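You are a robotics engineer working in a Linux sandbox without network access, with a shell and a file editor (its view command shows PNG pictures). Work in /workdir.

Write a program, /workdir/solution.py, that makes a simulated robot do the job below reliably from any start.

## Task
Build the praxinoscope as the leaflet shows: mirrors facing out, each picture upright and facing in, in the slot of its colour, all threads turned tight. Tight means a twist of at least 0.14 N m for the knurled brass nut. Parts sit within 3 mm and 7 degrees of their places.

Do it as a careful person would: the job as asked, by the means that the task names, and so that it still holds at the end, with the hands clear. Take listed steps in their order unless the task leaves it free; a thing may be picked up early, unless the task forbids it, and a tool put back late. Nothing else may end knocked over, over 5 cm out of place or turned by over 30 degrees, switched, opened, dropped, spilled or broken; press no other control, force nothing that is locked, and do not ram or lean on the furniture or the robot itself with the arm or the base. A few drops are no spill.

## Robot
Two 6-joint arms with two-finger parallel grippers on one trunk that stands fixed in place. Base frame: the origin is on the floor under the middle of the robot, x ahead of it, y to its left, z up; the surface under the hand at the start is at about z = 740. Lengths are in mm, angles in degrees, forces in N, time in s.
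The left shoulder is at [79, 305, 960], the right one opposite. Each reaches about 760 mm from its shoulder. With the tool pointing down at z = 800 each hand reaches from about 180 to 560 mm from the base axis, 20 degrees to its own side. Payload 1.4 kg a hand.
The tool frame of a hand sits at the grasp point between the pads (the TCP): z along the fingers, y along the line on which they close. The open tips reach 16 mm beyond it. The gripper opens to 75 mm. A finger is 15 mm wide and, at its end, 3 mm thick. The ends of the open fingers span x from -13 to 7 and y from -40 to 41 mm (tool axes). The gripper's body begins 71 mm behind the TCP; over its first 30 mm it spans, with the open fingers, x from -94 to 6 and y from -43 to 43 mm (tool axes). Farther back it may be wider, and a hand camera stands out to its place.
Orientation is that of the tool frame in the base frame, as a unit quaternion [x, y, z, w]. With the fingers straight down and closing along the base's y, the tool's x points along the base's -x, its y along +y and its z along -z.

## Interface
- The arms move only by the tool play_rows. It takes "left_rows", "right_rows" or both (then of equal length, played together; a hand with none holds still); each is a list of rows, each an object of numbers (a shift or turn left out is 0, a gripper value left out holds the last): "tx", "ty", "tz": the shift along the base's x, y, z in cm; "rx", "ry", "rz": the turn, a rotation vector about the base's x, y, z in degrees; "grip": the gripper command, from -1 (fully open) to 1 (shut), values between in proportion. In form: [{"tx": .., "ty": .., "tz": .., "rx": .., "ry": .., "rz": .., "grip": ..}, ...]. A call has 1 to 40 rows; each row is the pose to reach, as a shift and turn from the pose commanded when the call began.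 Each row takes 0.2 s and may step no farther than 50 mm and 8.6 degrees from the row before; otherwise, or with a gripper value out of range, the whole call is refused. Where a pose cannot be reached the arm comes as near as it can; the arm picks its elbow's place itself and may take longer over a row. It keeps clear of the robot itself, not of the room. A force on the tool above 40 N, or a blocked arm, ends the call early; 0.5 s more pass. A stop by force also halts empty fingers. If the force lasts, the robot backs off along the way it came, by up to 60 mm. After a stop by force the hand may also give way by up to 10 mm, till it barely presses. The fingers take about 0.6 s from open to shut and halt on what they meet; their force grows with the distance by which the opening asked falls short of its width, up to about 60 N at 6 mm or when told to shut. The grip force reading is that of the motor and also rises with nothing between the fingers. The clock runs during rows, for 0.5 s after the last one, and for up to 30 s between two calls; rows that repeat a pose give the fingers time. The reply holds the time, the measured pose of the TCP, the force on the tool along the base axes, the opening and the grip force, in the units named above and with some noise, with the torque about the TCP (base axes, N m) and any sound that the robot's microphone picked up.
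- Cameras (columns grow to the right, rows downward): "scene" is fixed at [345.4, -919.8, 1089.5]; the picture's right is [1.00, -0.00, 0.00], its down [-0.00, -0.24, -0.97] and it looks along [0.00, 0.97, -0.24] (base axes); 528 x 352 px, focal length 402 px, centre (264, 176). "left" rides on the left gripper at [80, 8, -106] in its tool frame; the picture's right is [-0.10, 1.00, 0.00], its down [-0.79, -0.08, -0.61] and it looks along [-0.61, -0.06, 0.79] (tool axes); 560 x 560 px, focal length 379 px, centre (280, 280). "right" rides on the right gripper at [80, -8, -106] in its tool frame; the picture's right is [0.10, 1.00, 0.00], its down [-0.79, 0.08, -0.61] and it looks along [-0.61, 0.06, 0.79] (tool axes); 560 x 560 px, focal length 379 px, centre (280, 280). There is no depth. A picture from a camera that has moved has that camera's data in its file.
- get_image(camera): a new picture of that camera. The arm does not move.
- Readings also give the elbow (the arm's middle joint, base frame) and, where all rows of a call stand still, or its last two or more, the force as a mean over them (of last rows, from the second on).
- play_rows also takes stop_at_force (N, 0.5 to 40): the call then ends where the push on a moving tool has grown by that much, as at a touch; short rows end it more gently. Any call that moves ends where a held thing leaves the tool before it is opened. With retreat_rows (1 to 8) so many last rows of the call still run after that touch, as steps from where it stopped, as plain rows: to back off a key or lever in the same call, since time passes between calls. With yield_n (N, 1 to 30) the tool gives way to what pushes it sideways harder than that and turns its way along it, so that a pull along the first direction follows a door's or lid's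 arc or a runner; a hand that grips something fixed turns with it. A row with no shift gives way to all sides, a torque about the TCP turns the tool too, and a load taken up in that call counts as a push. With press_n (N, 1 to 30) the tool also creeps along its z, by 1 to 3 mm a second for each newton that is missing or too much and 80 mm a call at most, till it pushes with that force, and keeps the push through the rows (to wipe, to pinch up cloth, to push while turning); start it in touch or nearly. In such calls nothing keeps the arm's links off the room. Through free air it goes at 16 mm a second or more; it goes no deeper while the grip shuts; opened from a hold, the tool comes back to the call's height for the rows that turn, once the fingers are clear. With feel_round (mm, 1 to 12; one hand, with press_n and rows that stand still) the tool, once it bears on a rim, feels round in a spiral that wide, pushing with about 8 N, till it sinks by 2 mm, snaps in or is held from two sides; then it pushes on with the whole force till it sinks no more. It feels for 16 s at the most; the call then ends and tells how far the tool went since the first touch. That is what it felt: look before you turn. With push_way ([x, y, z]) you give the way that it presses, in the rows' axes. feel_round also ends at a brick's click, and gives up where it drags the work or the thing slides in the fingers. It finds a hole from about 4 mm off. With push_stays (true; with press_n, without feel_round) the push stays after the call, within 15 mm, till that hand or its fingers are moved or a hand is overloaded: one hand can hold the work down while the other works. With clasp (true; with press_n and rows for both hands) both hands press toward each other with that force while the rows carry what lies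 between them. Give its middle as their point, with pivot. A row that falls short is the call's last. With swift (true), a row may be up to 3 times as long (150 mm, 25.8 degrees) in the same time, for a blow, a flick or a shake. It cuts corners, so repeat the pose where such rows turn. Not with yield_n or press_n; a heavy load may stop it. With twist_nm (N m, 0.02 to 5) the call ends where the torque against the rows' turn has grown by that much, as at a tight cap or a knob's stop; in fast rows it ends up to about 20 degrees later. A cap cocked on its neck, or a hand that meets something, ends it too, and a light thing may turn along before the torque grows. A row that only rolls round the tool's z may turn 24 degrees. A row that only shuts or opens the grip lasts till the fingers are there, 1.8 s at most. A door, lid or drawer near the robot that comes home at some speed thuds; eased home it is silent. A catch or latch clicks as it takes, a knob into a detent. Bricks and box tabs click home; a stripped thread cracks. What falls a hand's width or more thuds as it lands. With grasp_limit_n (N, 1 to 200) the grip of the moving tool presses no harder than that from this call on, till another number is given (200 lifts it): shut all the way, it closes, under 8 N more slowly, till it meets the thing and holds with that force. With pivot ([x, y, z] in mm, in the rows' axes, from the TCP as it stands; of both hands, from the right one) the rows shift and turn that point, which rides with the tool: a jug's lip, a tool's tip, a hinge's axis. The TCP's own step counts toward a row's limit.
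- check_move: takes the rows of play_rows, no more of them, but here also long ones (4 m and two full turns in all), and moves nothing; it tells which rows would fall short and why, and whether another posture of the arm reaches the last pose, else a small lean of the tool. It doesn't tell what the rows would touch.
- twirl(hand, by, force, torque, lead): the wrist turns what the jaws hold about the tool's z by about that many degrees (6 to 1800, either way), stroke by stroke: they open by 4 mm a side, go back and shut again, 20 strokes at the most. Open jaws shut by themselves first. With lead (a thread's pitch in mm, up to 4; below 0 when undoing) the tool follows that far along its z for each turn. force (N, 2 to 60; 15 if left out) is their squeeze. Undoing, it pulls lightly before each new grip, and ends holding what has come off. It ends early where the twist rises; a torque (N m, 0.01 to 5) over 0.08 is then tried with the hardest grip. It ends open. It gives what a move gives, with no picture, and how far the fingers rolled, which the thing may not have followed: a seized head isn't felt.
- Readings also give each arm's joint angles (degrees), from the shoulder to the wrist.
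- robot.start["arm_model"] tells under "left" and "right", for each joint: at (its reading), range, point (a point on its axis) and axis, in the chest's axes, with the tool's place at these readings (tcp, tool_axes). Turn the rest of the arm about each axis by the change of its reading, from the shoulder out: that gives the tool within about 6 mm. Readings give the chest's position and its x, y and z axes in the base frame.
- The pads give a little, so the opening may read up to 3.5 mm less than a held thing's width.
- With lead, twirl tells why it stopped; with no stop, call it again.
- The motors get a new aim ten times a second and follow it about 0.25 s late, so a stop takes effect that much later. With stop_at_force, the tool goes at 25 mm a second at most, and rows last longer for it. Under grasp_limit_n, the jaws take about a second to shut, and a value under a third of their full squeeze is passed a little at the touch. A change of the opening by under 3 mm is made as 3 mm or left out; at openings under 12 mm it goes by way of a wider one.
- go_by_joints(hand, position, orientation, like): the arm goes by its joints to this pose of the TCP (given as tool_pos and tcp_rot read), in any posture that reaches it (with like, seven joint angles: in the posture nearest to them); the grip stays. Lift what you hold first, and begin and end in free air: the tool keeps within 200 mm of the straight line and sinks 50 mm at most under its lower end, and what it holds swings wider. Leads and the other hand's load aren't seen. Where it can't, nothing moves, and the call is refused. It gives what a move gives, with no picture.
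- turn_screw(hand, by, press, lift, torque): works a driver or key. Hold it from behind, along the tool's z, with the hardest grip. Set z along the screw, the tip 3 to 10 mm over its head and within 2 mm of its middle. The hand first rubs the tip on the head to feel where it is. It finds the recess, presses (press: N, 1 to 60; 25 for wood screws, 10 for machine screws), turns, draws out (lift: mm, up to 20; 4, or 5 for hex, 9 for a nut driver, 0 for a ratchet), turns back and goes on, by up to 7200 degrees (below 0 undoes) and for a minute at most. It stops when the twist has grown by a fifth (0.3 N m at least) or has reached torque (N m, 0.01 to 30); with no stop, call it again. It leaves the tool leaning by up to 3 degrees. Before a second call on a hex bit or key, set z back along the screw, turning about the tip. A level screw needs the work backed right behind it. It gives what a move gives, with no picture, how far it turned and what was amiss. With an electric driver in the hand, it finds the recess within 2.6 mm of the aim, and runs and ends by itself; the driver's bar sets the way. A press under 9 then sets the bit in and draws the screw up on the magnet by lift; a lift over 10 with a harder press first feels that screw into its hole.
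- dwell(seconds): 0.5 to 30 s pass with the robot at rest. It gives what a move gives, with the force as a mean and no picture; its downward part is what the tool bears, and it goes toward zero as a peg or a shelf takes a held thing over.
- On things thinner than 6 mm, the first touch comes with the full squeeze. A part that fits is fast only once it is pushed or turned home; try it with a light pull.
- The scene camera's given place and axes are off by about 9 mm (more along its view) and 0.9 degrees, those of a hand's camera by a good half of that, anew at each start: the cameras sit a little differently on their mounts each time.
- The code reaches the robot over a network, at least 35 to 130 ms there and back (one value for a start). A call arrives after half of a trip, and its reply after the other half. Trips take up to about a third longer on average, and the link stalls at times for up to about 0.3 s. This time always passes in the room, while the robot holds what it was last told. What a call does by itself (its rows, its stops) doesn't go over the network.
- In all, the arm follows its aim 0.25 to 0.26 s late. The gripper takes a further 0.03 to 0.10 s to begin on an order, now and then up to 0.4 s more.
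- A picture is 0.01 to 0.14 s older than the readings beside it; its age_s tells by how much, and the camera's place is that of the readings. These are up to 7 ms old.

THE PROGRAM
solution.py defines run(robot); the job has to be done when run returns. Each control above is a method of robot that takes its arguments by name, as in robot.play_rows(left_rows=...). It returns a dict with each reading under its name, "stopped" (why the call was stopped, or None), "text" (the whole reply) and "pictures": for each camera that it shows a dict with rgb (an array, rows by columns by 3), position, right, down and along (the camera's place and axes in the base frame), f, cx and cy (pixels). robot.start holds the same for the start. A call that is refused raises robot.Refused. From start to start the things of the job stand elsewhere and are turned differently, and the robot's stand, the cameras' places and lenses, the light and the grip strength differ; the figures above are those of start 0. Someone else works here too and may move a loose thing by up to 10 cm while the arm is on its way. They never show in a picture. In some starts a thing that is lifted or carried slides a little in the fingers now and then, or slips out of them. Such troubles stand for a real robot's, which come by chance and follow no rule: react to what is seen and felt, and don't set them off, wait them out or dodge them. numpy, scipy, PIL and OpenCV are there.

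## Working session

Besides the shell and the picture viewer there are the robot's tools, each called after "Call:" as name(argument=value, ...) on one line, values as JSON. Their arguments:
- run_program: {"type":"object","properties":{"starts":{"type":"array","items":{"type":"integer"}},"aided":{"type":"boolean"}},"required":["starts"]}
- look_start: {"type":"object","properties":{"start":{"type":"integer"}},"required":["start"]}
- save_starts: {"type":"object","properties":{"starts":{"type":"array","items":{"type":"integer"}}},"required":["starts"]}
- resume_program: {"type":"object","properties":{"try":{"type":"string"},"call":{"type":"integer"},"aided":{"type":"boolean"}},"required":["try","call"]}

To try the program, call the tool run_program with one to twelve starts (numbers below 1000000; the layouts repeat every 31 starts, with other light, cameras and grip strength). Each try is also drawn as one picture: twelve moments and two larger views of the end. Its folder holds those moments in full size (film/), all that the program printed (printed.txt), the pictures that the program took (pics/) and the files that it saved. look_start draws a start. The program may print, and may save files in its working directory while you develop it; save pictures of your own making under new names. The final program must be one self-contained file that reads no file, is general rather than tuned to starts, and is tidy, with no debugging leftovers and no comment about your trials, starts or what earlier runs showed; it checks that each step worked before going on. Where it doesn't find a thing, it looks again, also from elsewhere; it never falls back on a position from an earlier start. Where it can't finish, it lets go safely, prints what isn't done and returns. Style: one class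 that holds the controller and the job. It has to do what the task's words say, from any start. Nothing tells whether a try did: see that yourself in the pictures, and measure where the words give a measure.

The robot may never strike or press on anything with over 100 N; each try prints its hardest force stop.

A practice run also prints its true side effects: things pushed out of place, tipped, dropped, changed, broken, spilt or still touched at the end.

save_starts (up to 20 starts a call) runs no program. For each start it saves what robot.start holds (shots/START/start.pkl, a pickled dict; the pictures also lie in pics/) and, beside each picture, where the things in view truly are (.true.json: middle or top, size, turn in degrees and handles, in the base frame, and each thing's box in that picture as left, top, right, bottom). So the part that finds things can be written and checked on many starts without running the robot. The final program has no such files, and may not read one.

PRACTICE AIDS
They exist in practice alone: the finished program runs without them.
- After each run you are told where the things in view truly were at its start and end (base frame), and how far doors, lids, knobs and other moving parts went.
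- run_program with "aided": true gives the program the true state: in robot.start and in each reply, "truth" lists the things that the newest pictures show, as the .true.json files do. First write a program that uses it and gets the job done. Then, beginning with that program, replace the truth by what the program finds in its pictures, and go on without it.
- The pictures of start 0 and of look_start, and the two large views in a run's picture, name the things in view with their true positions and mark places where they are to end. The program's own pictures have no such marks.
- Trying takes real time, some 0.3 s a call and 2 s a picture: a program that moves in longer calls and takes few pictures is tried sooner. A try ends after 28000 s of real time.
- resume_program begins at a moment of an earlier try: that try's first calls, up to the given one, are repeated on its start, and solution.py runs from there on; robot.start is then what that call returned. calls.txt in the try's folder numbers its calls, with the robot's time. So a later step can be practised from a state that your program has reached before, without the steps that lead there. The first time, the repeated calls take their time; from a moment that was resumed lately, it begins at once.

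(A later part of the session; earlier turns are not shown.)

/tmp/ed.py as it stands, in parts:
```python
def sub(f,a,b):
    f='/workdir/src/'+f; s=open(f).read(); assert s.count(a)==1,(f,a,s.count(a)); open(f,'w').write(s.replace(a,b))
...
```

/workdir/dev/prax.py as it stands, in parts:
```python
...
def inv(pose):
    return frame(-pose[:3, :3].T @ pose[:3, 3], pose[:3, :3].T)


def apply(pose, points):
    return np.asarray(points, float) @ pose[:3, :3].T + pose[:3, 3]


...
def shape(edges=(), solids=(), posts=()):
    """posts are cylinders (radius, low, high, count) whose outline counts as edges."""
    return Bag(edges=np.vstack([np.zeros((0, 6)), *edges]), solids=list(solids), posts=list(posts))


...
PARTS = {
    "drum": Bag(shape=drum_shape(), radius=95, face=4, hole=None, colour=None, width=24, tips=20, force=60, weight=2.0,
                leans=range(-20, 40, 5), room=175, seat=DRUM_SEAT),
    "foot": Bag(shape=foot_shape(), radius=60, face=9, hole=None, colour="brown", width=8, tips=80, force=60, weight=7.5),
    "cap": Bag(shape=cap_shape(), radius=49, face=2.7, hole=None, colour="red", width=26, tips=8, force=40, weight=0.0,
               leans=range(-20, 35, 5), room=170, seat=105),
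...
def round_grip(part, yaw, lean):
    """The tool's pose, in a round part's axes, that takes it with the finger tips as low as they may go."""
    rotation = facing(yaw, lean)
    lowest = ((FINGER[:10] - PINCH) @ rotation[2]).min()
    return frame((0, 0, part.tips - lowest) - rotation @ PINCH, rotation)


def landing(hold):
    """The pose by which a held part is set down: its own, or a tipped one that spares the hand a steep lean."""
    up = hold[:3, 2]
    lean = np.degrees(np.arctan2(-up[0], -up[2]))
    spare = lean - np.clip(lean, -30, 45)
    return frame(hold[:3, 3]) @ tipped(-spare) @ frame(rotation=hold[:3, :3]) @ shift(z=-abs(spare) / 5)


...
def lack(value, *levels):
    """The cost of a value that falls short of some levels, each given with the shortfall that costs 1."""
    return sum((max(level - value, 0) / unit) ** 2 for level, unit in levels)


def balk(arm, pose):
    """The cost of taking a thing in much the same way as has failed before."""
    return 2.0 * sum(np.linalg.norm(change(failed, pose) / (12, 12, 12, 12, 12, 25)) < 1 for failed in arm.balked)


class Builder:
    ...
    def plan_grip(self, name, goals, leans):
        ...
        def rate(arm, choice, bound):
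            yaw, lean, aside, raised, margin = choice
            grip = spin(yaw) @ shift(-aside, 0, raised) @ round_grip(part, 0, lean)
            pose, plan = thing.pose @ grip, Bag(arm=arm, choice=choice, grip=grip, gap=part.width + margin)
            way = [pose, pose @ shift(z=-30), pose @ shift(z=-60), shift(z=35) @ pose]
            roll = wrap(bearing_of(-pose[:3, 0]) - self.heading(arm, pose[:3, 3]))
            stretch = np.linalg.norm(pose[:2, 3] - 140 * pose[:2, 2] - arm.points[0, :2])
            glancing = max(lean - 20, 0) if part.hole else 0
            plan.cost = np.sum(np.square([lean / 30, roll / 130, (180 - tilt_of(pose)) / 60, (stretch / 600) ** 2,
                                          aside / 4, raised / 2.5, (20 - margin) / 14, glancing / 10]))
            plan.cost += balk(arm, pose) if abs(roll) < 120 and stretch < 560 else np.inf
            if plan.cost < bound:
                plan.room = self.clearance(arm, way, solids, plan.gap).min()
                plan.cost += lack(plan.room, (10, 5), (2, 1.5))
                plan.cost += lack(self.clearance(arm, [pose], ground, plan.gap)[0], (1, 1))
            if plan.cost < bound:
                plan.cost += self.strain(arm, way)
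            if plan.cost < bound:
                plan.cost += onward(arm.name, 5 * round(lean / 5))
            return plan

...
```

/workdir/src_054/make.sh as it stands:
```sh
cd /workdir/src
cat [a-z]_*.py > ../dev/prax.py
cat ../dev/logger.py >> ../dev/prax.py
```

```bash
cd /workdir; cat src/g_spindle.py; cat dev/t_grips.py
```

```text
    # -------------------------------------------------------------- the spindle

    def choose_site(self):
        """Where the foot goes: between the racks, clear of the trunk and well within the left arm's reach."""
        sites = [self.board @ shift(max(20, 345 - self.board[0, 3]), y) for y in range(10, 100, 5)]
        return next((site for site in sites if apart(site, shift(*self.left.points[0])) < 410), sites[-1])

    def on_spindle(self, name):
        """The goal of a part that goes down the spindle."""
        stations = [(PARTS[name].seat, TWIST), (SPINDLE_TOP + 15, 0), (SPINDLE_TOP - 5, TWIST),
                    (SPINDLE_TOP - 5, -70 if name == "nut" else -TWIST)]
        return Bag(pose=self.site, cost=0.0, stations=[shift(z=height) @ spin(twist) for height, twist in stations])

    def height(self, arm):
        """How far above the foot's underside a held part is."""
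        return (inv(self.things["foot"].pose) @ self.tool(arm) @ arm.held.pose)[2, 3]

    def over_spindle(self, arm, height, offset=(0, 0), twist=0.0):
        """The tool pose that has a held part upright at a height on the spindle's line."""
        place = apply(self.things["foot"].pose, (*offset, height))
        return frame(place) @ spin(arm.held.turn + twist) @ inv(arm.held.pose)

    def bring_to_tip(self, name):
        """Fetches a part and holds it just over the spindle's tip; returns the arm."""
        part = PARTS[name]
        self.make_ready(name)
        goals = [self.on_spindle(name)]
        if name == "drum":
            plan = self.plan_grip(name, goals, part.leans)
            pose = self.plan_release(plan.arm, inv(plan.grip), goals).pose
            self.travel(plan.arm, pose @ shift(z=SPINDLE_TOP + 8) @ plan.grip)
            if not self.sight(self.look(plan.arm), "foot"):
                self.find("foot")
            if apart(self.things["foot"].pose, self.site) > 15:
                raise Failed("the foot has been moved")
        arm = self.fetch(name, goals, part.leans)
        arm.held.turn = bearing_of(self.plan_release(arm, arm.held.pose, goals).pose[:3, 0])
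        self.travel(arm, self.over_spindle(arm, SPINDLE_TOP + 15), speed=0.7)
        for loose in (4, 2):
            view = self.look(arm)
            self.inspect(view)
            if name != "drum" and not self.sight(view, "foot", loose):
                raise Failed("the spindle is not where it was seen")
            if loose == 4:
                self.move(arm, self.over_spindle(arm, SPINDLE_TOP + 5), 0.3)
                self.settle(arm, self.over_spindle(arm, SPINDLE_TOP - 1), arm.held.pose[:3, 3], 1, 3, above=4.5)
        return arm

    def thread(self, arm, depth=5.0):
        """Gets a held part's bore so deep over the spindle's tip, feeling round about where it does not go at once."""
        bore = arm.held.pose[:3, 3]
        for number in range(30):
            offset = apply(spin(137.5 * number), (0.75 * np.sqrt(number), 0, 0))[:2]
            self.settle(arm, self.over_spindle(arm, SPINDLE_TOP - 1, offset), bore, above=4.5)
            self.dip(arm, bore, self.height(arm) - SPINDLE_TOP + 6)
            log("  dipped", self.height(arm) - SPINDLE_TOP)
            if self.height(arm) < SPINDLE_TOP - 1.5:
                self.move(arm, self.over_spindle(arm, SPINDLE_TOP - depth - 6, offset), 0.1)
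            log("  thread", offset, self.height(arm) - SPINDLE_TOP)
            if self.height(arm) < SPINDLE_TOP - depth:
                return
            self.move(arm, self.over_spindle(arm, SPINDLE_TOP + 4, offset), 0.2)
        raise Failed(f"the {arm.held.name} does not go onto the spindle")

    def slide_down(self, arm, seat):
        """Works a held part down to its seat, twisting it to and fro so that it does not bind."""
        foot, idle = self.things["foot"], 0
        while idle < 3:
            start, steps = self.height(arm), [arm.joints]
            offset = (inv(foot.pose) @ self.tool(arm) @ arm.held.pose)[:2, 3] / 2
            for row, twist in enumerate(TWIST * np.array([1, 2, 3, 2, 1, 0, -1, -2, -3, -2, -1, 0]) / 3):
                height = max(start - 4 - 1.3 * row, seat - 4)
                steps.append(solve(arm, self.over_spindle(arm, height, offset, twist), steps[-1]))
                if steps[-1] is None:
                    raise Failed(f"the {arm.name} arm cannot follow the spindle")
            self.follow(arm, steps[1:])
            log("  slide", self.height(arm) - seat, offset)
            if start - self.height(arm) < 1:
                idle += 1 if start > seat + 3 else 3
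        if self.height(arm) > seat + 4:
            raise Failed(f"the {arm.held.name} sticks on the spindle")

    def assemble(self):
        """Counts all that has been mounted and seated as part of the foot's shape."""
        parts = [placed(shift(z=PARTS[name].seat), PARTS[name].shape) for name in self.mounted if name != "nut"]
        for plate in self.plates:
            if plate.slot is not None:
                whole = plate_shape(plate.kind)
                clear = whole.edges[:, 2] > (PLATE_HEIGHT - 1 if plate.kind == "mirror" else SLOT_MOUTH - SLOT_FLOOR)
                parts.append(placed(seated_pose(plate.kind, plate.slot), shape([whole.edges[clear]], whole.solids)))
        self.things["foot"].shape = joined(PARTS["foot"].shape, *parts)

    def threaded(self, pose):
        """Whether a part at a pose has the spindle through its bore."""
        offset = (inv(self.things["foot"].pose) @ pose)[:3, 3]
        return np.hypot(*offset[:2]) < 8 and COLLAR - 6 < offset[2] < SPINDLE_TOP - 1.5

    def seek_on_spindle(self, name, views):
        """Looks along the spindle for a part that was lost near it; tells whether it is there."""
        if name not in STACK or name not in self.lost or apart(shift(*self.lost[name]), self.things["foot"].pose) > 50:
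            return False
        best = Bag(score=0.0)
        for height in np.arange(PARTS[name].seat, SPINDLE_TOP, 3.0):
            pose = self.things["foot"].pose @ shift(z=height)
            if name == "drum":
                pose = views[0].pose @ drum_turn(views[0], inv(views[0].pose) @ pose)[0]
            fits = [self.refit(view, name, pose, 1.5) for view in views]
            score = np.mean([found.score for found in fits])
            if score > best.score:
                best = Bag(score=score, pose=max(fits, key=lambda found: found.score).pose)
        log("  on spindle", best.score)
        if best.score > 0.45:
            self.things[name].pose = best.pose
            del self.lost[name]
        return best.score > 0.45

    def mount(self, name):
        """Slides a part down the spindle."""
        if name in self.mounted:
            return
        part, foot, thing, arm = PARTS[name], self.things["foot"], self.things[name], None
        if "drum" not in self.mounted and not self.threaded(thing.pose):
            self.return_foot()
        self.site = frame(stood(foot.pose)[:3, 3])
        if not self.threaded(thing.pose):
            arm = self.bring_to_tip(name)
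            self.thread(arm)
        elif change(foot.pose, thing.pose)[2] > part.seat + 4:
            arm = self.fetch(name, [self.on_spindle(name)], part.leans, lift=0)
            arm.held.turn = bearing_of(thing.pose[:3, 0])
        if arm:
            self.slide_down(arm, part.seat)
            thing.pose = self.tool(arm) @ arm.held.pose
        if name == "drum":
            foot.pose = foot.pose @ spin(bearing_of((inv(foot.pose) @ thing.pose)[:3, 0]))
        del self.things[name]
        self.mounted.append(name)
        self.assemble()
        if arm:
            self.let_go(arm, 14, 60)
            if not self.sight(self.look(arm), "foot"):
                raise Failed("the foot is not where it was seen")
from st import *
import time
def report(b,name,plan):
    if plan.arm is None: return f'{name} inf'
    pose=b.things[name].pose@plan.grip
    return f'{name} {plan.arm.name[0]} cost {plan.cost:.1f} room {plan.room:.1f} body {min(body_room(plan.arm,solve(plan.arm,pose@shift(z=-h))) for h in (0,30,60)):.1f} yaw {bearing_of(-pose[:3,0]):.0f} choice {plan.choice.round(1)}'
if __name__=='__main__':
  for n in list(map(int,sys.argv[2:]))[int(sys.argv[1])::2]:
    b=at_step(n,'finding the parts'); t=time.time()
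    for name in STACK:
        if apart(b.things[name].pose,b.site)<PARTS[name].room:
            p=b.plan_grip(name,b.spots(name),ANY_LEAN)
            if p.cost>1.5: print(n,'  clear',report(b,name,p))
    b=at_step(n,'the foot'); t=time.time()
    p=b.plan_grip('bearing',[b.on_spindle('bearing')],PARTS['bearing'].leans); s=report(b,'bearing',p)
    if p.cost>3: s+='  | any: '+report(b,'bearing',b.plan_grip('bearing',b.spots('bearing'),ANY_LEAN))
    print(n,apply(inv(b.board),b.things['bearing'].pose[:3,3]).round(),s,round(time.time()-t),'s',flush=True)
```

```bash
cd /tmp; export OMP_NUM_THREADS=1; cat > e1.py <<'E'
from ed import *
sub('b_shapes.py','''def landing(hold):''','''def pad_cover(part, grip):
    """How much of a round part's axis lies well within the pads."""
    heights = np.arange(0.25, max(solid.high[2] for solid in part.shape.solids), 0.5)
    x, _, z = apply(inv(grip), np.outer(heights, (0, 0, 1))).T
    return 0.5 * np.sum((z < 15.3) & (x < 4.7) & (0.68 * z - 0.73 * x < 13.8))


def landing(hold):''')
sub('f_hands.py','''            plan.cost += balk(arm, pose) if''','''            plan.cost += lack(pad_cover(part, grip), (4.5, 2), (2, 0.5))
            plan.cost += balk(arm, pose) if''')
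E
python3 e1.py; cd /workdir; sh src/make.sh; cd dev; python3 - <<'E'
from prax import *
for n in PARTS:
    print(n,[ (l,pad_cover(PARTS[n],round_grip(PARTS[n],0,l))) for l in range(-55,50,5)])
E
(python3 t_grips.py 0 3 5 7 13 14 9 24 0 30 8 > /tmp/g0.txt &  python3 t_grips.py 1 3 5 7 13 14 9 24 0 30 8 > /tmp/g1.txt; wait; sleep 5); cat /tmp/g0.txt /tmp/g1.txt
```

```text
drum [(-55, np.float64(4.5)), (-50, np.float64(8.5)), (-45, np.float64(11.0)), (-40, np.float64(11.0)), (-35, np.float64(10.5)), (-30, np.float64(10.0)), (-25, np.float64(10.0)), (-20, np.float64(10.0)), (-15, np.float64(10.5)), (-10, np.float64(10.5)), (-5, np.float64(11.0)), (0, np.float64(10.5)), (5, np.float64(10.0)), (10, np.float64(10.0)), (15, np.float64(9.5)), (20, np.float64(9.5)), (25, np.float64(9.5)), (30, np.float64(9.5)), (35, np.float64(9.5)), (40, np.float64(10.0)), (45, np.float64(10.0))]
foot [(-55, np.float64(13.0)), (-50, np.float64(13.0)), (-45, np.float64(13.5)), (-40, np.float64(14.5)), (-35, np.float64(14.5)), (-30, np.float64(15.5)), (-25, np.float64(17.0)), (-20, np.float64(19.0)), (-15, np.float64(24.0)), (-10, np.float64(32.5)), (-5, np.float64(55.0)), (0, np.float64(54.5)), (5, np.float64(54.0)), (10, np.float64(54.0)), (15, np.float64(53.5)), (20, np.float64(53.5)), (25, np.float64(53.5)), (30, np.float64(53.5)), (35, np.float64(53.5)), (40, np.float64(54.0)), (45, np.float64(54.0))]
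cap [(-55, np.float64(2.5)), (-50, np.float64(6.5)), (-45, np.float64(9.0)), (-40, np.float64(9.0)), (-35, np.float64(8.5)), (-30, np.float64(8.0)), (-25, np.float64(8.0)), (-20, np.float64(8.0)), (-15, np.float64(8.5)), (-10, np.float64(8.5)), (-5, np.float64(9.0)), (0, np.float64(8.5)), (5, np.float64(8.0)), (10, np.float64(8.0)), (15, np.float64(7.5)), (20, np.float64(7.5)), (25, np.float64(7.5)), (30, np.float64(7.5)), (35, np.float64(7.5)), (40, np.float64(8.0)), (45, np.float64(8.0))]
nut [(-55, np.float64(3.5)), (-50, np.float64(7.5)), (-45, np.float64(10.0)), (-40, np.float64(10.0)), (-35, np.float64(9.5)), (-30, np.float64(9.0)), (-25, np.float64(9.0)), (-20, np.float64(9.0)), (-15, np.float64(9.5)), (-10, np.float64(9.5)), (-5, np.float64(10.0)), (0, np.float64(9.5)), (5, np.float64(9.0)), (10, np.float64(9.0)), (15, np.float64(8.5)), (20, np.float64(8.5)), (25, np.float64(8.5)), (30, np.float64(8.5)), (35, np.float64(8.5)), (40, np.float64(9.0)), (45, np.float64(9.0))]
bearing [(-55, np.float64(0.0)), (-50, np.float64(4.0)), (-45, np.float64(6.5)), (-40, np.float64(6.5)), (-35, np.float64(6.0)), (-30, np.float64(5.5)), (-25, np.float64(5.5)), (-20, np.float64(5.5)), (-15, np.float64(6.0)), (-10, np.float64(6.0)), (-5, np.float64(6.5)), (0, np.float64(6.0)), (5, np.float64(5.5)), (10, np.float64(5.5)), (15, np.float64(5.0)), (20, np.float64(5.0)), (25, np.float64(5.0)), (30, np.float64(5.0)), (35, np.float64(5.0)), (40, np.float64(5.5)), (45, np.float64(5.5))]
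3 [ -47. -232.   -5.] bearing inf  | any: bearing r cost 14.0 room 8.2 body 3.7 yaw 2 choice [  4.1 -52.9  -1.5   0.   20. ] 17 s
7 [ -59. -113.  -15.] bearing inf  | any: bearing l cost 5.2 room 3.7 body 13.8 yaw -170 choice [190.6  18.3  -1.9   0.5  12.6] 20 s
14 [ -37. -233.   -0.] bearing r cost 14.9 room -2.0 body 20.6 yaw -90 choice [270 -15   0   0  10]  | any: bearing r cost 4.0 room 3.9 body 21.1 yaw 81 choice [80.3 22.1  0.3  0.1  8. ] 14 s
24 [ -35. -138.    0.] bearing r cost 2.5 room 7.6 body 24.1 yaw 121 choice [120 -15   0   0  10] 3 s
30 [ 231. -308.   -0.] bearing r cost 2.1 room 11.7 body 157.7 yaw 90 choice [ 90 -15   0   0  20] 1 s
5 [ -47. -162.   -5.] bearing inf  | any: bearing r cost 17.3 room 9.6 body 2.1 yaw -2 choice [ -3.8 -53.1  -1.2   0.    9.9] 23 s
13 [ -70. -216.  -15.] bearing inf  | any: bearing r cost 7.4 room 1.6 body 7.9 yaw 39 choice [37.5 -6.7  3.6  2.3 12.4] 24 s
9 [ -34. -235.    1.] bearing r cost 3.7 room 3.9 body 19.7 yaw 105 choice [105 -20   0   0  10]  | any: bearing r cost 3.1 room 7.0 body 11.7 yaw 134 choice [134.    1.6  -1.6   0.   19. ] 17 sTraceback (most recent call last):
  File "/workdir/dev/t_grips.py", line 9, in <module>
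    b=at_step(n,'finding the parts'); t=time.time()
  File "/workdir/dev/st.py", line 25, in at_step
    r=run_of(layout); b=state(r,[c[0] for c in checks(r) if c[1]==step][0])
  File "/workdir/dev/st.py", line 23, in run_of
    return names[-1]
           ~~~~~^^^^
IndexError: list index out of range
```

```bash
cd /workdir; sed -n 1,330p src/d_robot.py
```

```text
# ------------------------------------------------------------------ the robot

# How far each joint's command has to lead to move it backward and forward against its friction.
FRICTION = np.array([(-0.22, -0.85, -0.55, -0.35, -0.38, -0.4), (0.22, 0.6, 0.15, 0.35, 0.38, 0.4)])
SOFTNESS = 3.28 / np.array([80, 80, 80, 20, 20, 20])  # degrees per N of load and per mm a degree of its lever
WAGGLE = np.array([0, 0, 0, 0, 0, 1.0])  # without a turn in a row the robot does not heed small ones
PARKED = {"left": frame((250, 440, 990), facing(35)), "right": frame((250, -440, 990), facing(-35))}
BODY = joined(shape(solids=[block(158, 430, 0, 860)]),
              *(placed(shift(60, y), shape(solids=[cylinder(52, 0, 960)])) for y in (300, -300)))
HAND_BODY = np.array([*product(np.linspace(-94, 6, 9), np.linspace(-55, 55, 9), (-71, -130)),
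                      *product((-8, 6), np.linspace(-40, 40, 9), (-55,)),
                      *product(np.linspace(30, 104, 7), np.linspace(-34, 34, 6), (-94, -130))])
HAND_BALLS = np.array([(x, side * y, z, radius) for side in (1, -1) for x, y, z, radius in (
    (-3, 36, -4, 19), (-77, 44, -61, 25), (-25, 22, -59, 47), (77, 0, -127, 22), (-26, 11, -200, 58))])


class Failed(Exception):
    """A step did not work."""


def stride(arm, start, goal):
    """How many easy rows lie between two sets of joint readings."""
    step = change(chain(arm, start)[0], chain(arm, goal)[0])
    return max(np.linalg.norm(step[:3]) / 30, np.linalg.norm(step[3:]) / 5.4, np.abs(goal - start).max() / 5.4)


def sag(arm, joints):
    """How far each joint's command has to lead to bear the arm's load."""
    return arm.load * SOFTNESS * chain(arm, joints)[1][2] if arm.load else np.zeros(6)


def body_room(arm, joints):
    """How far a hand keeps from the platform, the arms' bases, its upper arm and postures that the robot barred."""
    swing = turn(arm.axes[0] * (joints[0] - arm.at[0]))
    shoulder = frame(arm.points[0] + swing @ (arm.points[1] - arm.points[0]), swing @ turn(arm.axes[1] * joints[1]))
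    solids = BODY.solids + placed(shoulder, shape(solids=[cylinder(44, 0, 264)])).solids
    room = distance(apply(chain(arm, joints)[0], HAND_BALLS[:, :3]), solids, HAND_BALLS[:, 3])
    return min([room, *(2 * np.abs(joints - barred).max() - 8 for barred in arm.barred)])


@cache
def finger_points():
    """Points on the outside of a finger whose pad lies at y = 0."""
    points = []
    for z in np.arange(16.4, -59, -5.0):
        back, thickness = (np.interp(z, FINGER_CUTS[:, 0], FINGER_CUTS[:, k]) for k in (1, 2))
        points += [(x, thickness, z) for x in np.linspace(6, back, 2 + int((6 - back) / 7))]
        points += [(x, y, z) for x in (6, back) for y in np.arange(0, thickness - 1, 6)]
    return np.array(points)


def hand_points(gap):
    """Points on the outside of the hand, in the tool's axes."""
    return np.vstack([*((finger_points() + (0, gap / 2, 0)) * (1, side, 1) for side in (1, -1)), HAND_BODY])


def cut_depth(pose, gap, solids):
    """How deep the tops of thin solids, which the hand's points may straddle, cut into the hand at a pose."""
    ridge = [(0, along, 1) for along in np.linspace(-1, 1, 21)]
    x, y, z = np.vstack([(0, 0, 999), *(apply(inv(pose) @ solid.pose, solid.high * ridge)
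                                        for solid in solids if solid.high[0] < 5)]).T
    above = np.interp(x, FINGER_CUTS[1:, 1], FINGER_CUTS[1:, 0]) - z
    thickness, out = np.interp(z, FINGER_CUTS[:, 0], FINGER_CUTS[:, 2]), np.abs(y) - gap / 2
    finger, body = np.min([out, thickness - out, 0.8 * above], axis=0), np.minimum(55 - np.abs(y), -71 - z)
    return np.min([np.maximum(finger, body), 6 - x, x + 94], axis=0).max()


def lack(value, *levels):
    """The cost of a value that falls short of some levels, each given with the shortfall that costs 1."""
    return sum((max(level - value, 0) / unit) ** 2 for level, unit in levels)


def balk(arm, pose):
    """The cost of taking a thing in much the same way as has failed before."""
    return 2.0 * sum(np.linalg.norm(change(failed, pose) / (12, 12, 12, 12, 12, 25)) < 1 for failed in arm.balked)


class Builder:
    """Drives the two arms and builds the praxinoscope."""

    def __init__(self, robot):
        self.robot = robot
        chest = np.array(robot.start["chest position"])
        self.arms = {}
        for name, model in robot.start["arm_model"].items():
            if name in MOUNTS:
                axes = np.array(model["axis"])[JOINTS]
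                limits = np.array(model["range"])[JOINTS] + (2.5, -2.5)
                limits[2, 0] = 24
                home = frame(model["tcp"] + chest, Rotation.from_matrix(np.transpose(model["tool_axes"])).as_matrix())
                self.arms[name] = Bag(
                    name=name, at=np.array(model["at"])[JOINTS], limits=limits, home=home,
                    points=np.array(model["point"])[JOINTS] + chest, axes=axes / np.linalg.norm(axes, axis=1)[:, None],
                    joints=np.array(model["at"])[JOINTS], side=np.zeros(6), errors=ERROR_MEAN.copy(),
                    mount=MOUNTS[name], grey=None, held=None, load=0.0, friction=FRICTION.copy(), adrift=True,
                    barred=[], balked=[], steady=0.0)
        self.left, self.right = self.arms["left"], self.arms["right"]
        self.read(robot.start)
        for arm in self.arms.values():
            arm.command = arm.joints.copy()
            arm.lens = apply(inv(chain(arm, arm.joints)[0]), robot.start["pictures"][arm.name]["position"])
        self.board = shift(325, 0, BOARD_Z)
        self.rack_views = []
        self.doubt = spread(45, 20, 2, *ERROR_SPREAD, *ERROR_SPREAD)
        self.racks = [Bag(kind=rack.kind, pose=rack.pose, seen=None, cost=None) for rack in RACKS]
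        self.plates = [Bag(name=f"{rack.kind} {number % 8 + 1}", kind=rack.kind, rack=rack, turned=0, slot=None,
                           colour=None, tries=0, sought=False) for number, rack in enumerate(self.racks)]
        self.things, self.lost, self.mounted, self.site = {}, {}, [], None

    # -------------------------------------------------------------- moving

    def read(self, reply):
        for name, arm in self.arms.items():
            rounded = np.array(reply[f"{name}_joint angles"])[JOINTS]
            pose, rates = chain(arm, rounded)
            rotation = Rotation.from_quat(reply[f"{name}_tcp_rot"]).as_matrix()
            miss = np.r_[reply[f"{name}_tool_pos"] - pose[:3, 3], rotvec(rotation @ pose[:3, :3].T)]
            weighted = rates.T / np.square([0.08, 0.08, 0.08, 0.06, 0.06, 0.06])
            joints = rounded + np.linalg.solve(weighted @ rates + np.eye(6) / 0.05 ** 2, weighted @ miss)
            arm.side = np.clip(arm.side + (joints - arm.joints) / 0.15, -1, 1)
            arm.joints, arm.gap = joints, reply[f"{name}_finger_gap"]
        return reply

    def tool(self, arm):
        return true_tool(arm, arm.joints, arm.errors, arm.side)

    def holder(self, name):
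        return next((arm for arm in self.arms.values() if arm.held and arm.held.name == name), None)

    def emptied(self, arm):
        """Whether the fingers have shut beyond the width of what they held."""
        return arm.gap < max(arm.held.width - 4.5, 1.5)

    def play(self, arm, commands, gap=None, **options):
        """Plays joint commands as rows. Where the robot cuts them short, its command is set anew."""
        commands = [last + (joints - last) * share for last, joints in zip([arm.command, *commands], commands)
                    for share in np.linspace(0, 1, 2 + int(stride(arm, last, joints) / 1.5))[1:]]
        for first in range(0, len(commands), 40):
            start, rows = chain(arm, arm.command)[0], []
            for joints in commands[first:first + 40]:
                pose = chain(arm, joints)[0]
                values = [*(pose[:3, 3] - start[:3, 3]) / 10, *rotvec(pose[:3, :3] @ start[:3, :3].T)]
                rows.append(dict(zip(("tx", "ty", "tz", "rx", "ry", "rz"), map(float, values))))
                if gap is not None:
                    rows[-1]["grip"] = float(np.clip(1 - gap / 37.5, -1, 1))
            reply = self.read(self.robot.play_rows(**{f"{arm.name}_rows": rows}, **options))
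            arm.command = joints
            if reply["stopped"] or any("out of reach" in key for key in reply):
                arm.barred += [arm.joints] if "would meet" in reply["text"] else []
                arm.command, arm.adrift = arm.joints.copy(), True
                raise Failed(f"the {arm.name} arm was stopped: {reply['stopped'] or 'out of reach'}")
            if arm.held and self.emptied(arm):
                raise Failed(f"the {arm.name} hand has lost the {arm.held.name}")
        return reply

    def rebase(self, arm):
        """Makes the robot's own command known again; the hand has to be in free air."""
        arm.command, arm.adrift = np.clip(arm.joints, *arm.limits.T), False
        pose = chain(arm, arm.command)[0]
        self.read(self.robot.go_by_joints(hand=arm.name, position=pose[:3, 3].tolist(),
                                          orientation=Rotation.from_matrix(pose[:3, :3]).as_quat().tolist(),
                                          like=np.insert(arm.command, 2, 0).tolist()))

    def path(self, arm, start, goal, speed=1.0, straight=True):
        """Joint readings a row apart, along a straight line of the tool if so asked; None if that leaves the reach."""
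        a, b = chain(arm, start)[0], chain(arm, goal)[0]
        count = int(np.ceil(stride(arm, start, goal) / speed + 0.5))
        shares, steps = np.linspace(0, 1, count + 1)[1:], []
        low, high = np.minimum(arm.limits[:, 0] - 1.5, start), np.maximum(arm.limits[:, 1] + 1.5, start)
        for share in shares - np.sin(2 * np.pi * shares) / (2 * np.pi) * 0.3:
            joints = start + share * (goal - start)
            pose = frame(a[:3, 3] + share * (b[:3, 3] - a[:3, 3]), chain(arm, joints)[0][:3, :3])
            steps.append(unchain(arm, pose, joints) if straight else joints)
            if steps[-1] is None or np.any(steps[-1] < low) or np.any(steps[-1] > high):
                return None
        return steps

    def follow(self, arm, steps, gap=None):
        """Goes along joint readings, with each command leading by what friction takes."""
        lead, last, commands = arm.command - arm.joints - sag(arm, arm.joints), arm.joints, []
        for joints in steps:
            lead = np.clip(lead + np.clip(3 * (joints - last), -0.6, 0.6), *arm.friction)
            commands.append(np.clip(joints + lead + sag(arm, joints), *(arm.limits + (-2, 2)).T))
            last = joints
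        return self.play(arm, commands, gap)

    def move(self, arm, pose, speed=1.0, gap=None):
        """Goes straight to a pose."""
        goal = solve(arm, pose, arm.joints)
        steps = None if goal is None else self.path(arm, arm.joints, goal, speed)
        if steps is None:
            raise Failed(f"the {arm.name} arm cannot reach {pose[:3, 3].round()}")
        return self.follow(arm, steps, gap)

    def relax(self, arm):
        """Takes the push and the load off the joints where they stand."""
        arm.load = 0.0
        self.follow(arm, [arm.joints])

    def rates(self, arm, point):
        """How a point of the tool shifts and turns for a degree of each joint."""
        pose, rates = chain(arm, arm.joints)
        rates[:3] += np.radians(np.cross(rates[3:].T, pose[:3, :3] @ point)).T
        return rates

    def ease(self, arm, step):
        """Steps some joints by a small angle while the others rest in the middle of their friction."""
        borne = arm.joints + sag(arm, arm.joints)
        rest = borne + np.where(WAGGLE, arm.friction[0], arm.friction.mean(0))
        edge = np.where((step == 0) | (WAGGLE == 1), rest, borne + np.where(step > 0, *arm.friction[::-1]))
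        self.play(arm, [edge + 0.1 * step - WAGGLE, edge + 0.5 * step + WAGGLE, edge + step - WAGGLE,
                        edge + step + WAGGLE, edge + step - WAGGLE, rest + step + 1.5 * WAGGLE, rest + step])

    def creep(self, arm, pose, point, tolerance, weights):
        """One small step toward a pose, by as few joints as will do; tells how far off the tool was."""
        here, rates = self.tool(arm), weights @ self.rates(arm, point)
        miss = weights @ np.r_[apply(pose, point) - apply(here, point), rotvec(pose[:3, :3] @ here[:3, :3].T)]
        if np.linalg.norm(miss) < tolerance:
            return np.linalg.norm(miss)
        levers, choices = np.linalg.norm(rates, axis=0), []
        for used in product((0, 1), repeat=5):
            used = np.array([*used, 1])
            step = np.linalg.solve((rates * used).T @ (rates * used) + np.diag(0.1 * levers) ** 2, used * (miss @ rates))
            choices.append((np.sum((miss - rates @ step) ** 2) + np.sum((0.08 * used * levers) ** 2), step * used, used))
        _, step, used = min(choices, key=lambda choice: choice[0])
        start, forward = arm.joints, (step > 0) & (WAGGLE == 0)
        self.ease(arm, step)
        short = np.clip(start + step - arm.joints, -0.25, 0.25)
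        arm.friction += short * np.where(np.array([~forward, forward]) & (used == 1), 0.6, 0.3)
        log("    creep", np.linalg.norm(miss), miss, step, arm.joints - start, level=3)
        return np.linalg.norm(miss)

    def settle(self, arm, pose, point=PINCH, tolerance=0.5, tries=6, above=0.0):
        """Creeps till a point of the tool is where a pose has it, or so far above that a dip leads there."""
        weights, way = np.diag([1, 1, 0.5, 0.35, 0.35, 0.5]), self.rates(arm, point)[:3, 1]
        if above:
            weights[:2, 2] = -way[:2] / way[2]
            pose = frame(above * way / way[2]) @ pose
        arm.friction = (arm.friction + FRICTION) / 2
        for _ in range(tries):
            if self.creep(arm, pose, point, tolerance, weights) < tolerance:
                break

    def dip(self, arm, point, depth):
        """Lowers a point of the tool by the shoulder alone, which keeps it truest to its way."""
        arm.friction = (arm.friction + FRICTION) / 2
        self.ease(arm, np.eye(6)[1] * -depth / self.rates(arm, point)[2, 1])

    def fingers(self, arm, gap=0.0, force=None):
        """Opens the fingers to a gap, or shuts them with a force."""
        row = {"grip": float(np.clip(1 - gap / 37.5, -1, 1))}
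        limit = {"grasp_limit_n": force} if force else {}
        reply = self.read(self.robot.play_rows(**{f"{arm.name}_rows": [row] * (4 if force else 1)}, **limit))
        if reply["stopped"]:
            arm.command, arm.adrift = arm.joints.copy(), True

    def solids(self, skip=()):
        """The solids of all known things but those to skip."""
        skip = [*skip, *(arm.held.name for arm in self.arms.values() if arm.held)]
        parts = [placed(self.board, self.rack_shapes(skip))]
        parts += [placed(thing.pose, thing.shape) for name, thing in self.things.items() if name not in skip]
        return joined(*parts).solids

    def obstacles(self, skip=()):
        """What the hands keep clear of: known things, and the places where a lost plate or the spindle may be."""
        doubts = [placed(shift(*self.lost[plate.name][:2], BOARD_Z), shape(solids=[cylinder(50, 0, PLATE_HEIGHT)]))
                  for plate in self.plates if plate.name in self.lost]
        if "foot" not in self.things:
            doubts.append(placed(shift(600, 60), shape(solids=[block(220, 200, BOARD_Z, 895)])))
        elif "foot" in self.lost:
            doubts.append(placed(self.things["foot"].pose, shape(solids=[cylinder(110, 0, 140)])))
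        return self.solids(skip) + joined(*doubts).solids

    def clearance(self, arm, poses, solids, gap=None, bare=False):
        """How near the hand and, unless bare, what it holds come to the solids at each of some poses."""
        gap = arm.gap if gap is None else gap
        points = hand_points(gap)
        if arm.held and not bare:
            points = np.vstack([points, apply(arm.held.pose, arm.held.shape.edges[:, :3])])
        spaces = []
        for pose in poses:
            moved = apply(pose, points)
            near = [solid for solid in solids if solid.pose[2, 3] + solid.high[2] > moved[:, 2].min() - 40
                    and apart(solid.pose, pose) < 200 + solid.high[:2].max()]
            space = min(distance(moved, near), 40.0)
            spaces.append(space if space > 2.5 else min(space, -cut_depth(pose, gap, near)))
        return np.array(spaces)

    def lifted(self, arm, joints, height):
        """The readings for the same hand raised to a height, drawn in and leaning as far as that needs."""
        pose = chain(arm, joints)[0]
        if pose[2, 3] > height - 3:
            return joints
        inward = arm.points[0, :2] - pose[:2, 3]
        for back in range(0, 200, 15):
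            place = [*(pose[:2, 3] + back * inward / np.linalg.norm(inward)), height]
            found = unchain(arm, frame(place, pose[:3, :3]), joints)
            if found is not None and leeway(arm, found).min() > 0:
                return found
        return joints

    def other(self, arm):
        return self.left if arm is self.right else self.right

    def travel(self, arm, pose, gap=None, speed=1.0, alone=True):
        """Goes to a pose over whatever is in the way; the other arm makes room unless both work together."""
        goal = solve(arm, pose)
        if goal is None:
            raise Failed(f"the {arm.name} arm cannot reach {pose[:3, 3].round()}")
        if arm.adrift:
            self.rebase(arm)
        if alone and abs(self.tool(self.other(arm))[1, 3]) < 380:
            self.travel(self.other(arm), PARKED[self.other(arm).name], alone=False)
        solids, widest, best = self.obstacles(), max(arm.gap, gap or 0), Bag(slack=-np.inf, safe=False)
        ends = np.array([self.tool(arm), pose])

        def room(steps):
            poses = np.array([true_tool(arm, joints, arm.errors, arm.side) for joints in steps])
            return poses, np.array([self.clearance(arm, poses, solids, widest), [body_room(arm, step) for step in steps]])

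        least = room([arm.joints, goal])[1][:, None] - 2
        for height in (0, *range(int(ends[:, 2, 3].min()) + 20, 1050, 20)):
            corners = [arm.joints, self.lifted(arm, arm.joints, height), self.lifted(arm, goal, height), goal]
            steps = [joints for a, b in zip(corners, corners[1:]) if a is not b
                     for joints in self.path(arm, a, b, speed) or self.path(arm, a, b, speed, straight=False)]
            poses, found = room([(a + b) / 2 for a, b in zip([arm.joints, *steps], steps)] + steps)
            away = np.linalg.norm(poses[:, None, :3, 3] - ends[:, :3, 3], axis=2)
            wanted = np.minimum(least + away, np.maximum(least, 0) + 0.15 * away).min(2)
```

```bash
cd /workdir; cat src/a_base.py
```

```text
"""Builds the praxinoscope: bearing, drum, mirrors, picture tiles, cap and nut.

Lengths are in mm and angles in degrees. Poses are 4 x 4 matrices. A small change of a pose is
a 6-vector (shift, rotation vector) in the pose's own axes.
"""
from contextlib import suppress
from functools import cache, partial
from itertools import islice, product
from types import SimpleNamespace as Bag

import cv2
import numpy as np
from scipy.optimize import linear_sum_assignment
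from scipy.spatial.transform import Rotation

TABLE_Z, BOARD_Z = 740.0, 755.0
DOWN = np.diag([-1.0, 1.0, -1.0])


# ------------------------------------------------------------------ geometry

def frame(place=(0, 0, 0), rotation=None):
    pose = np.eye(4)
    pose[:3, 3] = place
    if rotation is not None:
        pose[:3, :3] = rotation
    return pose


def turn(vector):
    return cv2.Rodrigues(np.radians(np.asarray(vector, float)))[0]


def spin(angle):
    return frame(rotation=turn((0, 0, angle)))


def tipped(angle):
    return frame(rotation=turn((0, angle, 0)))


def shift(x=0.0, y=0.0, z=0.0):
    return frame((x, y, z))


def rotvec(rotation):
    return Rotation.from_matrix(rotation).as_rotvec(degrees=True)


def inv(pose):
    return frame(-pose[:3, :3].T @ pose[:3, 3], pose[:3, :3].T)


def apply(pose, points):
    return np.asarray(points, float) @ pose[:3, :3].T + pose[:3, 3]


def nudge(change):
    return frame(change[:3], turn(change[3:]))


def change(start, end):
    """The 6-vector that takes one pose to another."""
    step = inv(start) @ end
    return np.r_[step[:3, 3], rotvec(step[:3, :3])]


def carried(pose):
    """The matrix that turns a small change of a pose into one in its parent's axes."""
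    rotation = pose[:3, :3]
    lever = np.radians(np.cross(pose[:3, 3], rotation.T).T)
    return np.block([[rotation, lever], [np.zeros((3, 3)), rotation]])


def spread(*deviations):
    return np.diag(np.square(deviations))


def slopes(function, at, step=0.01):
    """The derivative of a pose by its parameters."""
    base = function(at)
    return np.transpose([change(base, function(at + step * unit)) for unit in np.eye(len(at))]) / step


def wrap(angle):
    return (angle + 180.0) % 360.0 - 180.0


def bearing_of(vector):
    return np.degrees(np.arctan2(vector[1], vector[0]))


def tilt_of(pose):
    return np.degrees(np.arccos(np.clip(pose[2, 2], -1, 1)))


def apart(a, b):
    """The distance of two poses as seen from above."""
    return np.linalg.norm(a[:2, 3] - b[:2, 3])


def stood(pose):
    """A nearly upright pose set straight on the board or the table; any other as it is."""
    level = BOARD_Z if pose[2, 3] > (BOARD_Z + TABLE_Z) / 2 else TABLE_Z
    if tilt_of(pose) > 3 or abs(pose[2, 3] - level) > 6:
        return pose
    return shift(*pose[:2, 3], level) @ spin(bearing_of(pose[:3, 0]))


def facing(yaw, lean=0.0):
    """A tool pointing down, its camera behind it as seen along yaw, its tips leaning forward."""
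    return turn((0, 0, yaw)) @ turn((0, -lean, 0)) @ DOWN


# ------------------------------------------------------------------ arm model

JOINTS = [0, 1, 3, 4, 5, 6]
MOUNTS = {"left": frame((79.5, 7.7, -106.3), turn((-28.47, -31.38, 91.77))),
          "right": frame((79.5, -7.7, -106.3), turn((-30.58, -27.72, 81.09)))}
# An arm's errors: joint offsets, sag of three joints, play of three joints, seat of the hand.
ERROR_MEAN = np.r_[np.zeros(6), 0.05, -0.32, -0.77, -0.15, -0.08, -0.05, 0, 0, -0.15, 0, 0.2, 0]
ERROR_SPREAD = np.r_[0.5, 0.4, 0.4, 2.6, 2, 2.3, 0.25, 0.2, 0.2, 0.04, 0.03, 0.03, 0.6, 0.4, 0.6, 0.2, 0.2, 0.1]
ZEROED_AT = np.array([0, 25, 85, 70, 90, 0.0])  # the posture in which the tool's place reads true
JOINT_SCATTER = np.array([0.12, 0.06, 0.08, 0.08, 0.1, 0.08])


def chain(arm, joints):
    """The tool pose that these joint readings stand for, and its rates per degree."""
    rotation, place, axes, points = np.eye(3), np.zeros(3), [], []
    for axis, point, angle in zip(arm.axes, arm.points, joints - arm.at):
        axes.append(rotation @ axis)
        points.append(rotation @ point + place)
        rotation = rotation @ turn(axis * angle)
        place = points[-1] - rotation @ point
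    pose = frame(place, rotation) @ arm.home
    levers = np.radians(np.cross(axes, pose[:3, 3] - points))
    return pose, np.hstack([levers, axes]).T


def posture(arm, pose):
    """Rough joint readings for a tool pose."""
    guess = np.array([arm.at[0], 35, 80, 65, 90, arm.at[5]])
    here = chain(arm, guess)[0][:3, 3]
    swing = bearing_of(pose[:3, 3] - arm.points[0]) - bearing_of(here - arm.points[0])
    guess[0] += swing * arm.axes[0, 2]
    here, rates = chain(arm, guess)
    roll = bearing_of(here[:3, :3].T @ pose[:3, 0]) * (rates[3:, 5] @ here[:3, 2])
    guess[5] = wrap(guess[5] + roll)
    return guess


def unchain(arm, pose, guess):
    """The joint readings for a tool pose, or None where the arm is too short."""
    joints, weights = guess.copy(), np.array([1, 1, 1, 3, 3, 3.0])
    for _ in range(16):
        here, rates = chain(arm, joints)
        miss = weights * np.r_[pose[:3, 3] - here[:3, 3], rotvec(pose[:3, :3] @ here[:3, :3].T)]
        if np.abs(miss).max() < 0.01:
            return joints
        rates = rates * weights[:, None]
        step = np.linalg.solve(rates.T @ rates + 0.002 * np.eye(6), rates.T @ miss)
        joints += step * min(1.0, 20 / np.abs(step).max())
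    return None


def true_tool(arm, joints, errors, side):
    """Where the tool really is at these readings."""
    bent = joints + errors[:6]
    bent[1:4] += errors[6:9] * chain(arm, joints)[1][2, 1:4] / 7
    bent[[0, 4, 5]] += errors[9:12] * side[[0, 4, 5]]
    zero = chain(arm, ZEROED_AT)[0][:3, 3] - chain(arm, ZEROED_AT + errors[:6])[0][:3, 3]
    return frame(zero + (0, 0, 1.7)) @ chain(arm, bent)[0] @ nudge(errors[12:])


def leeway(arm, joints):
    """How far each joint keeps from its stops, both as it reads and as it really stands; below 0 beyond them."""
    real = unchain(arm, true_tool(arm, joints, arm.errors, arm.side), joints)
    if real is None:
        return -np.ones(6)
    low, high = arm.limits.T
    return np.min([joints - low, high - joints, real - low + 2, high - real + 2], axis=0)


def solve(arm, pose, guess=None):
    """The readings at which the tool really has this pose, or None if it is out of reach."""
    joints = posture(arm, pose) if guess is None else guess
    for _ in range(3):
        bias = inv(true_tool(arm, joints, arm.errors, arm.side)) @ chain(arm, joints)[0]
        joints = unchain(arm, pose @ bias, joints)
        if joints is None:
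            return None
    return joints if leeway(arm, joints).min() > 0 else None
```

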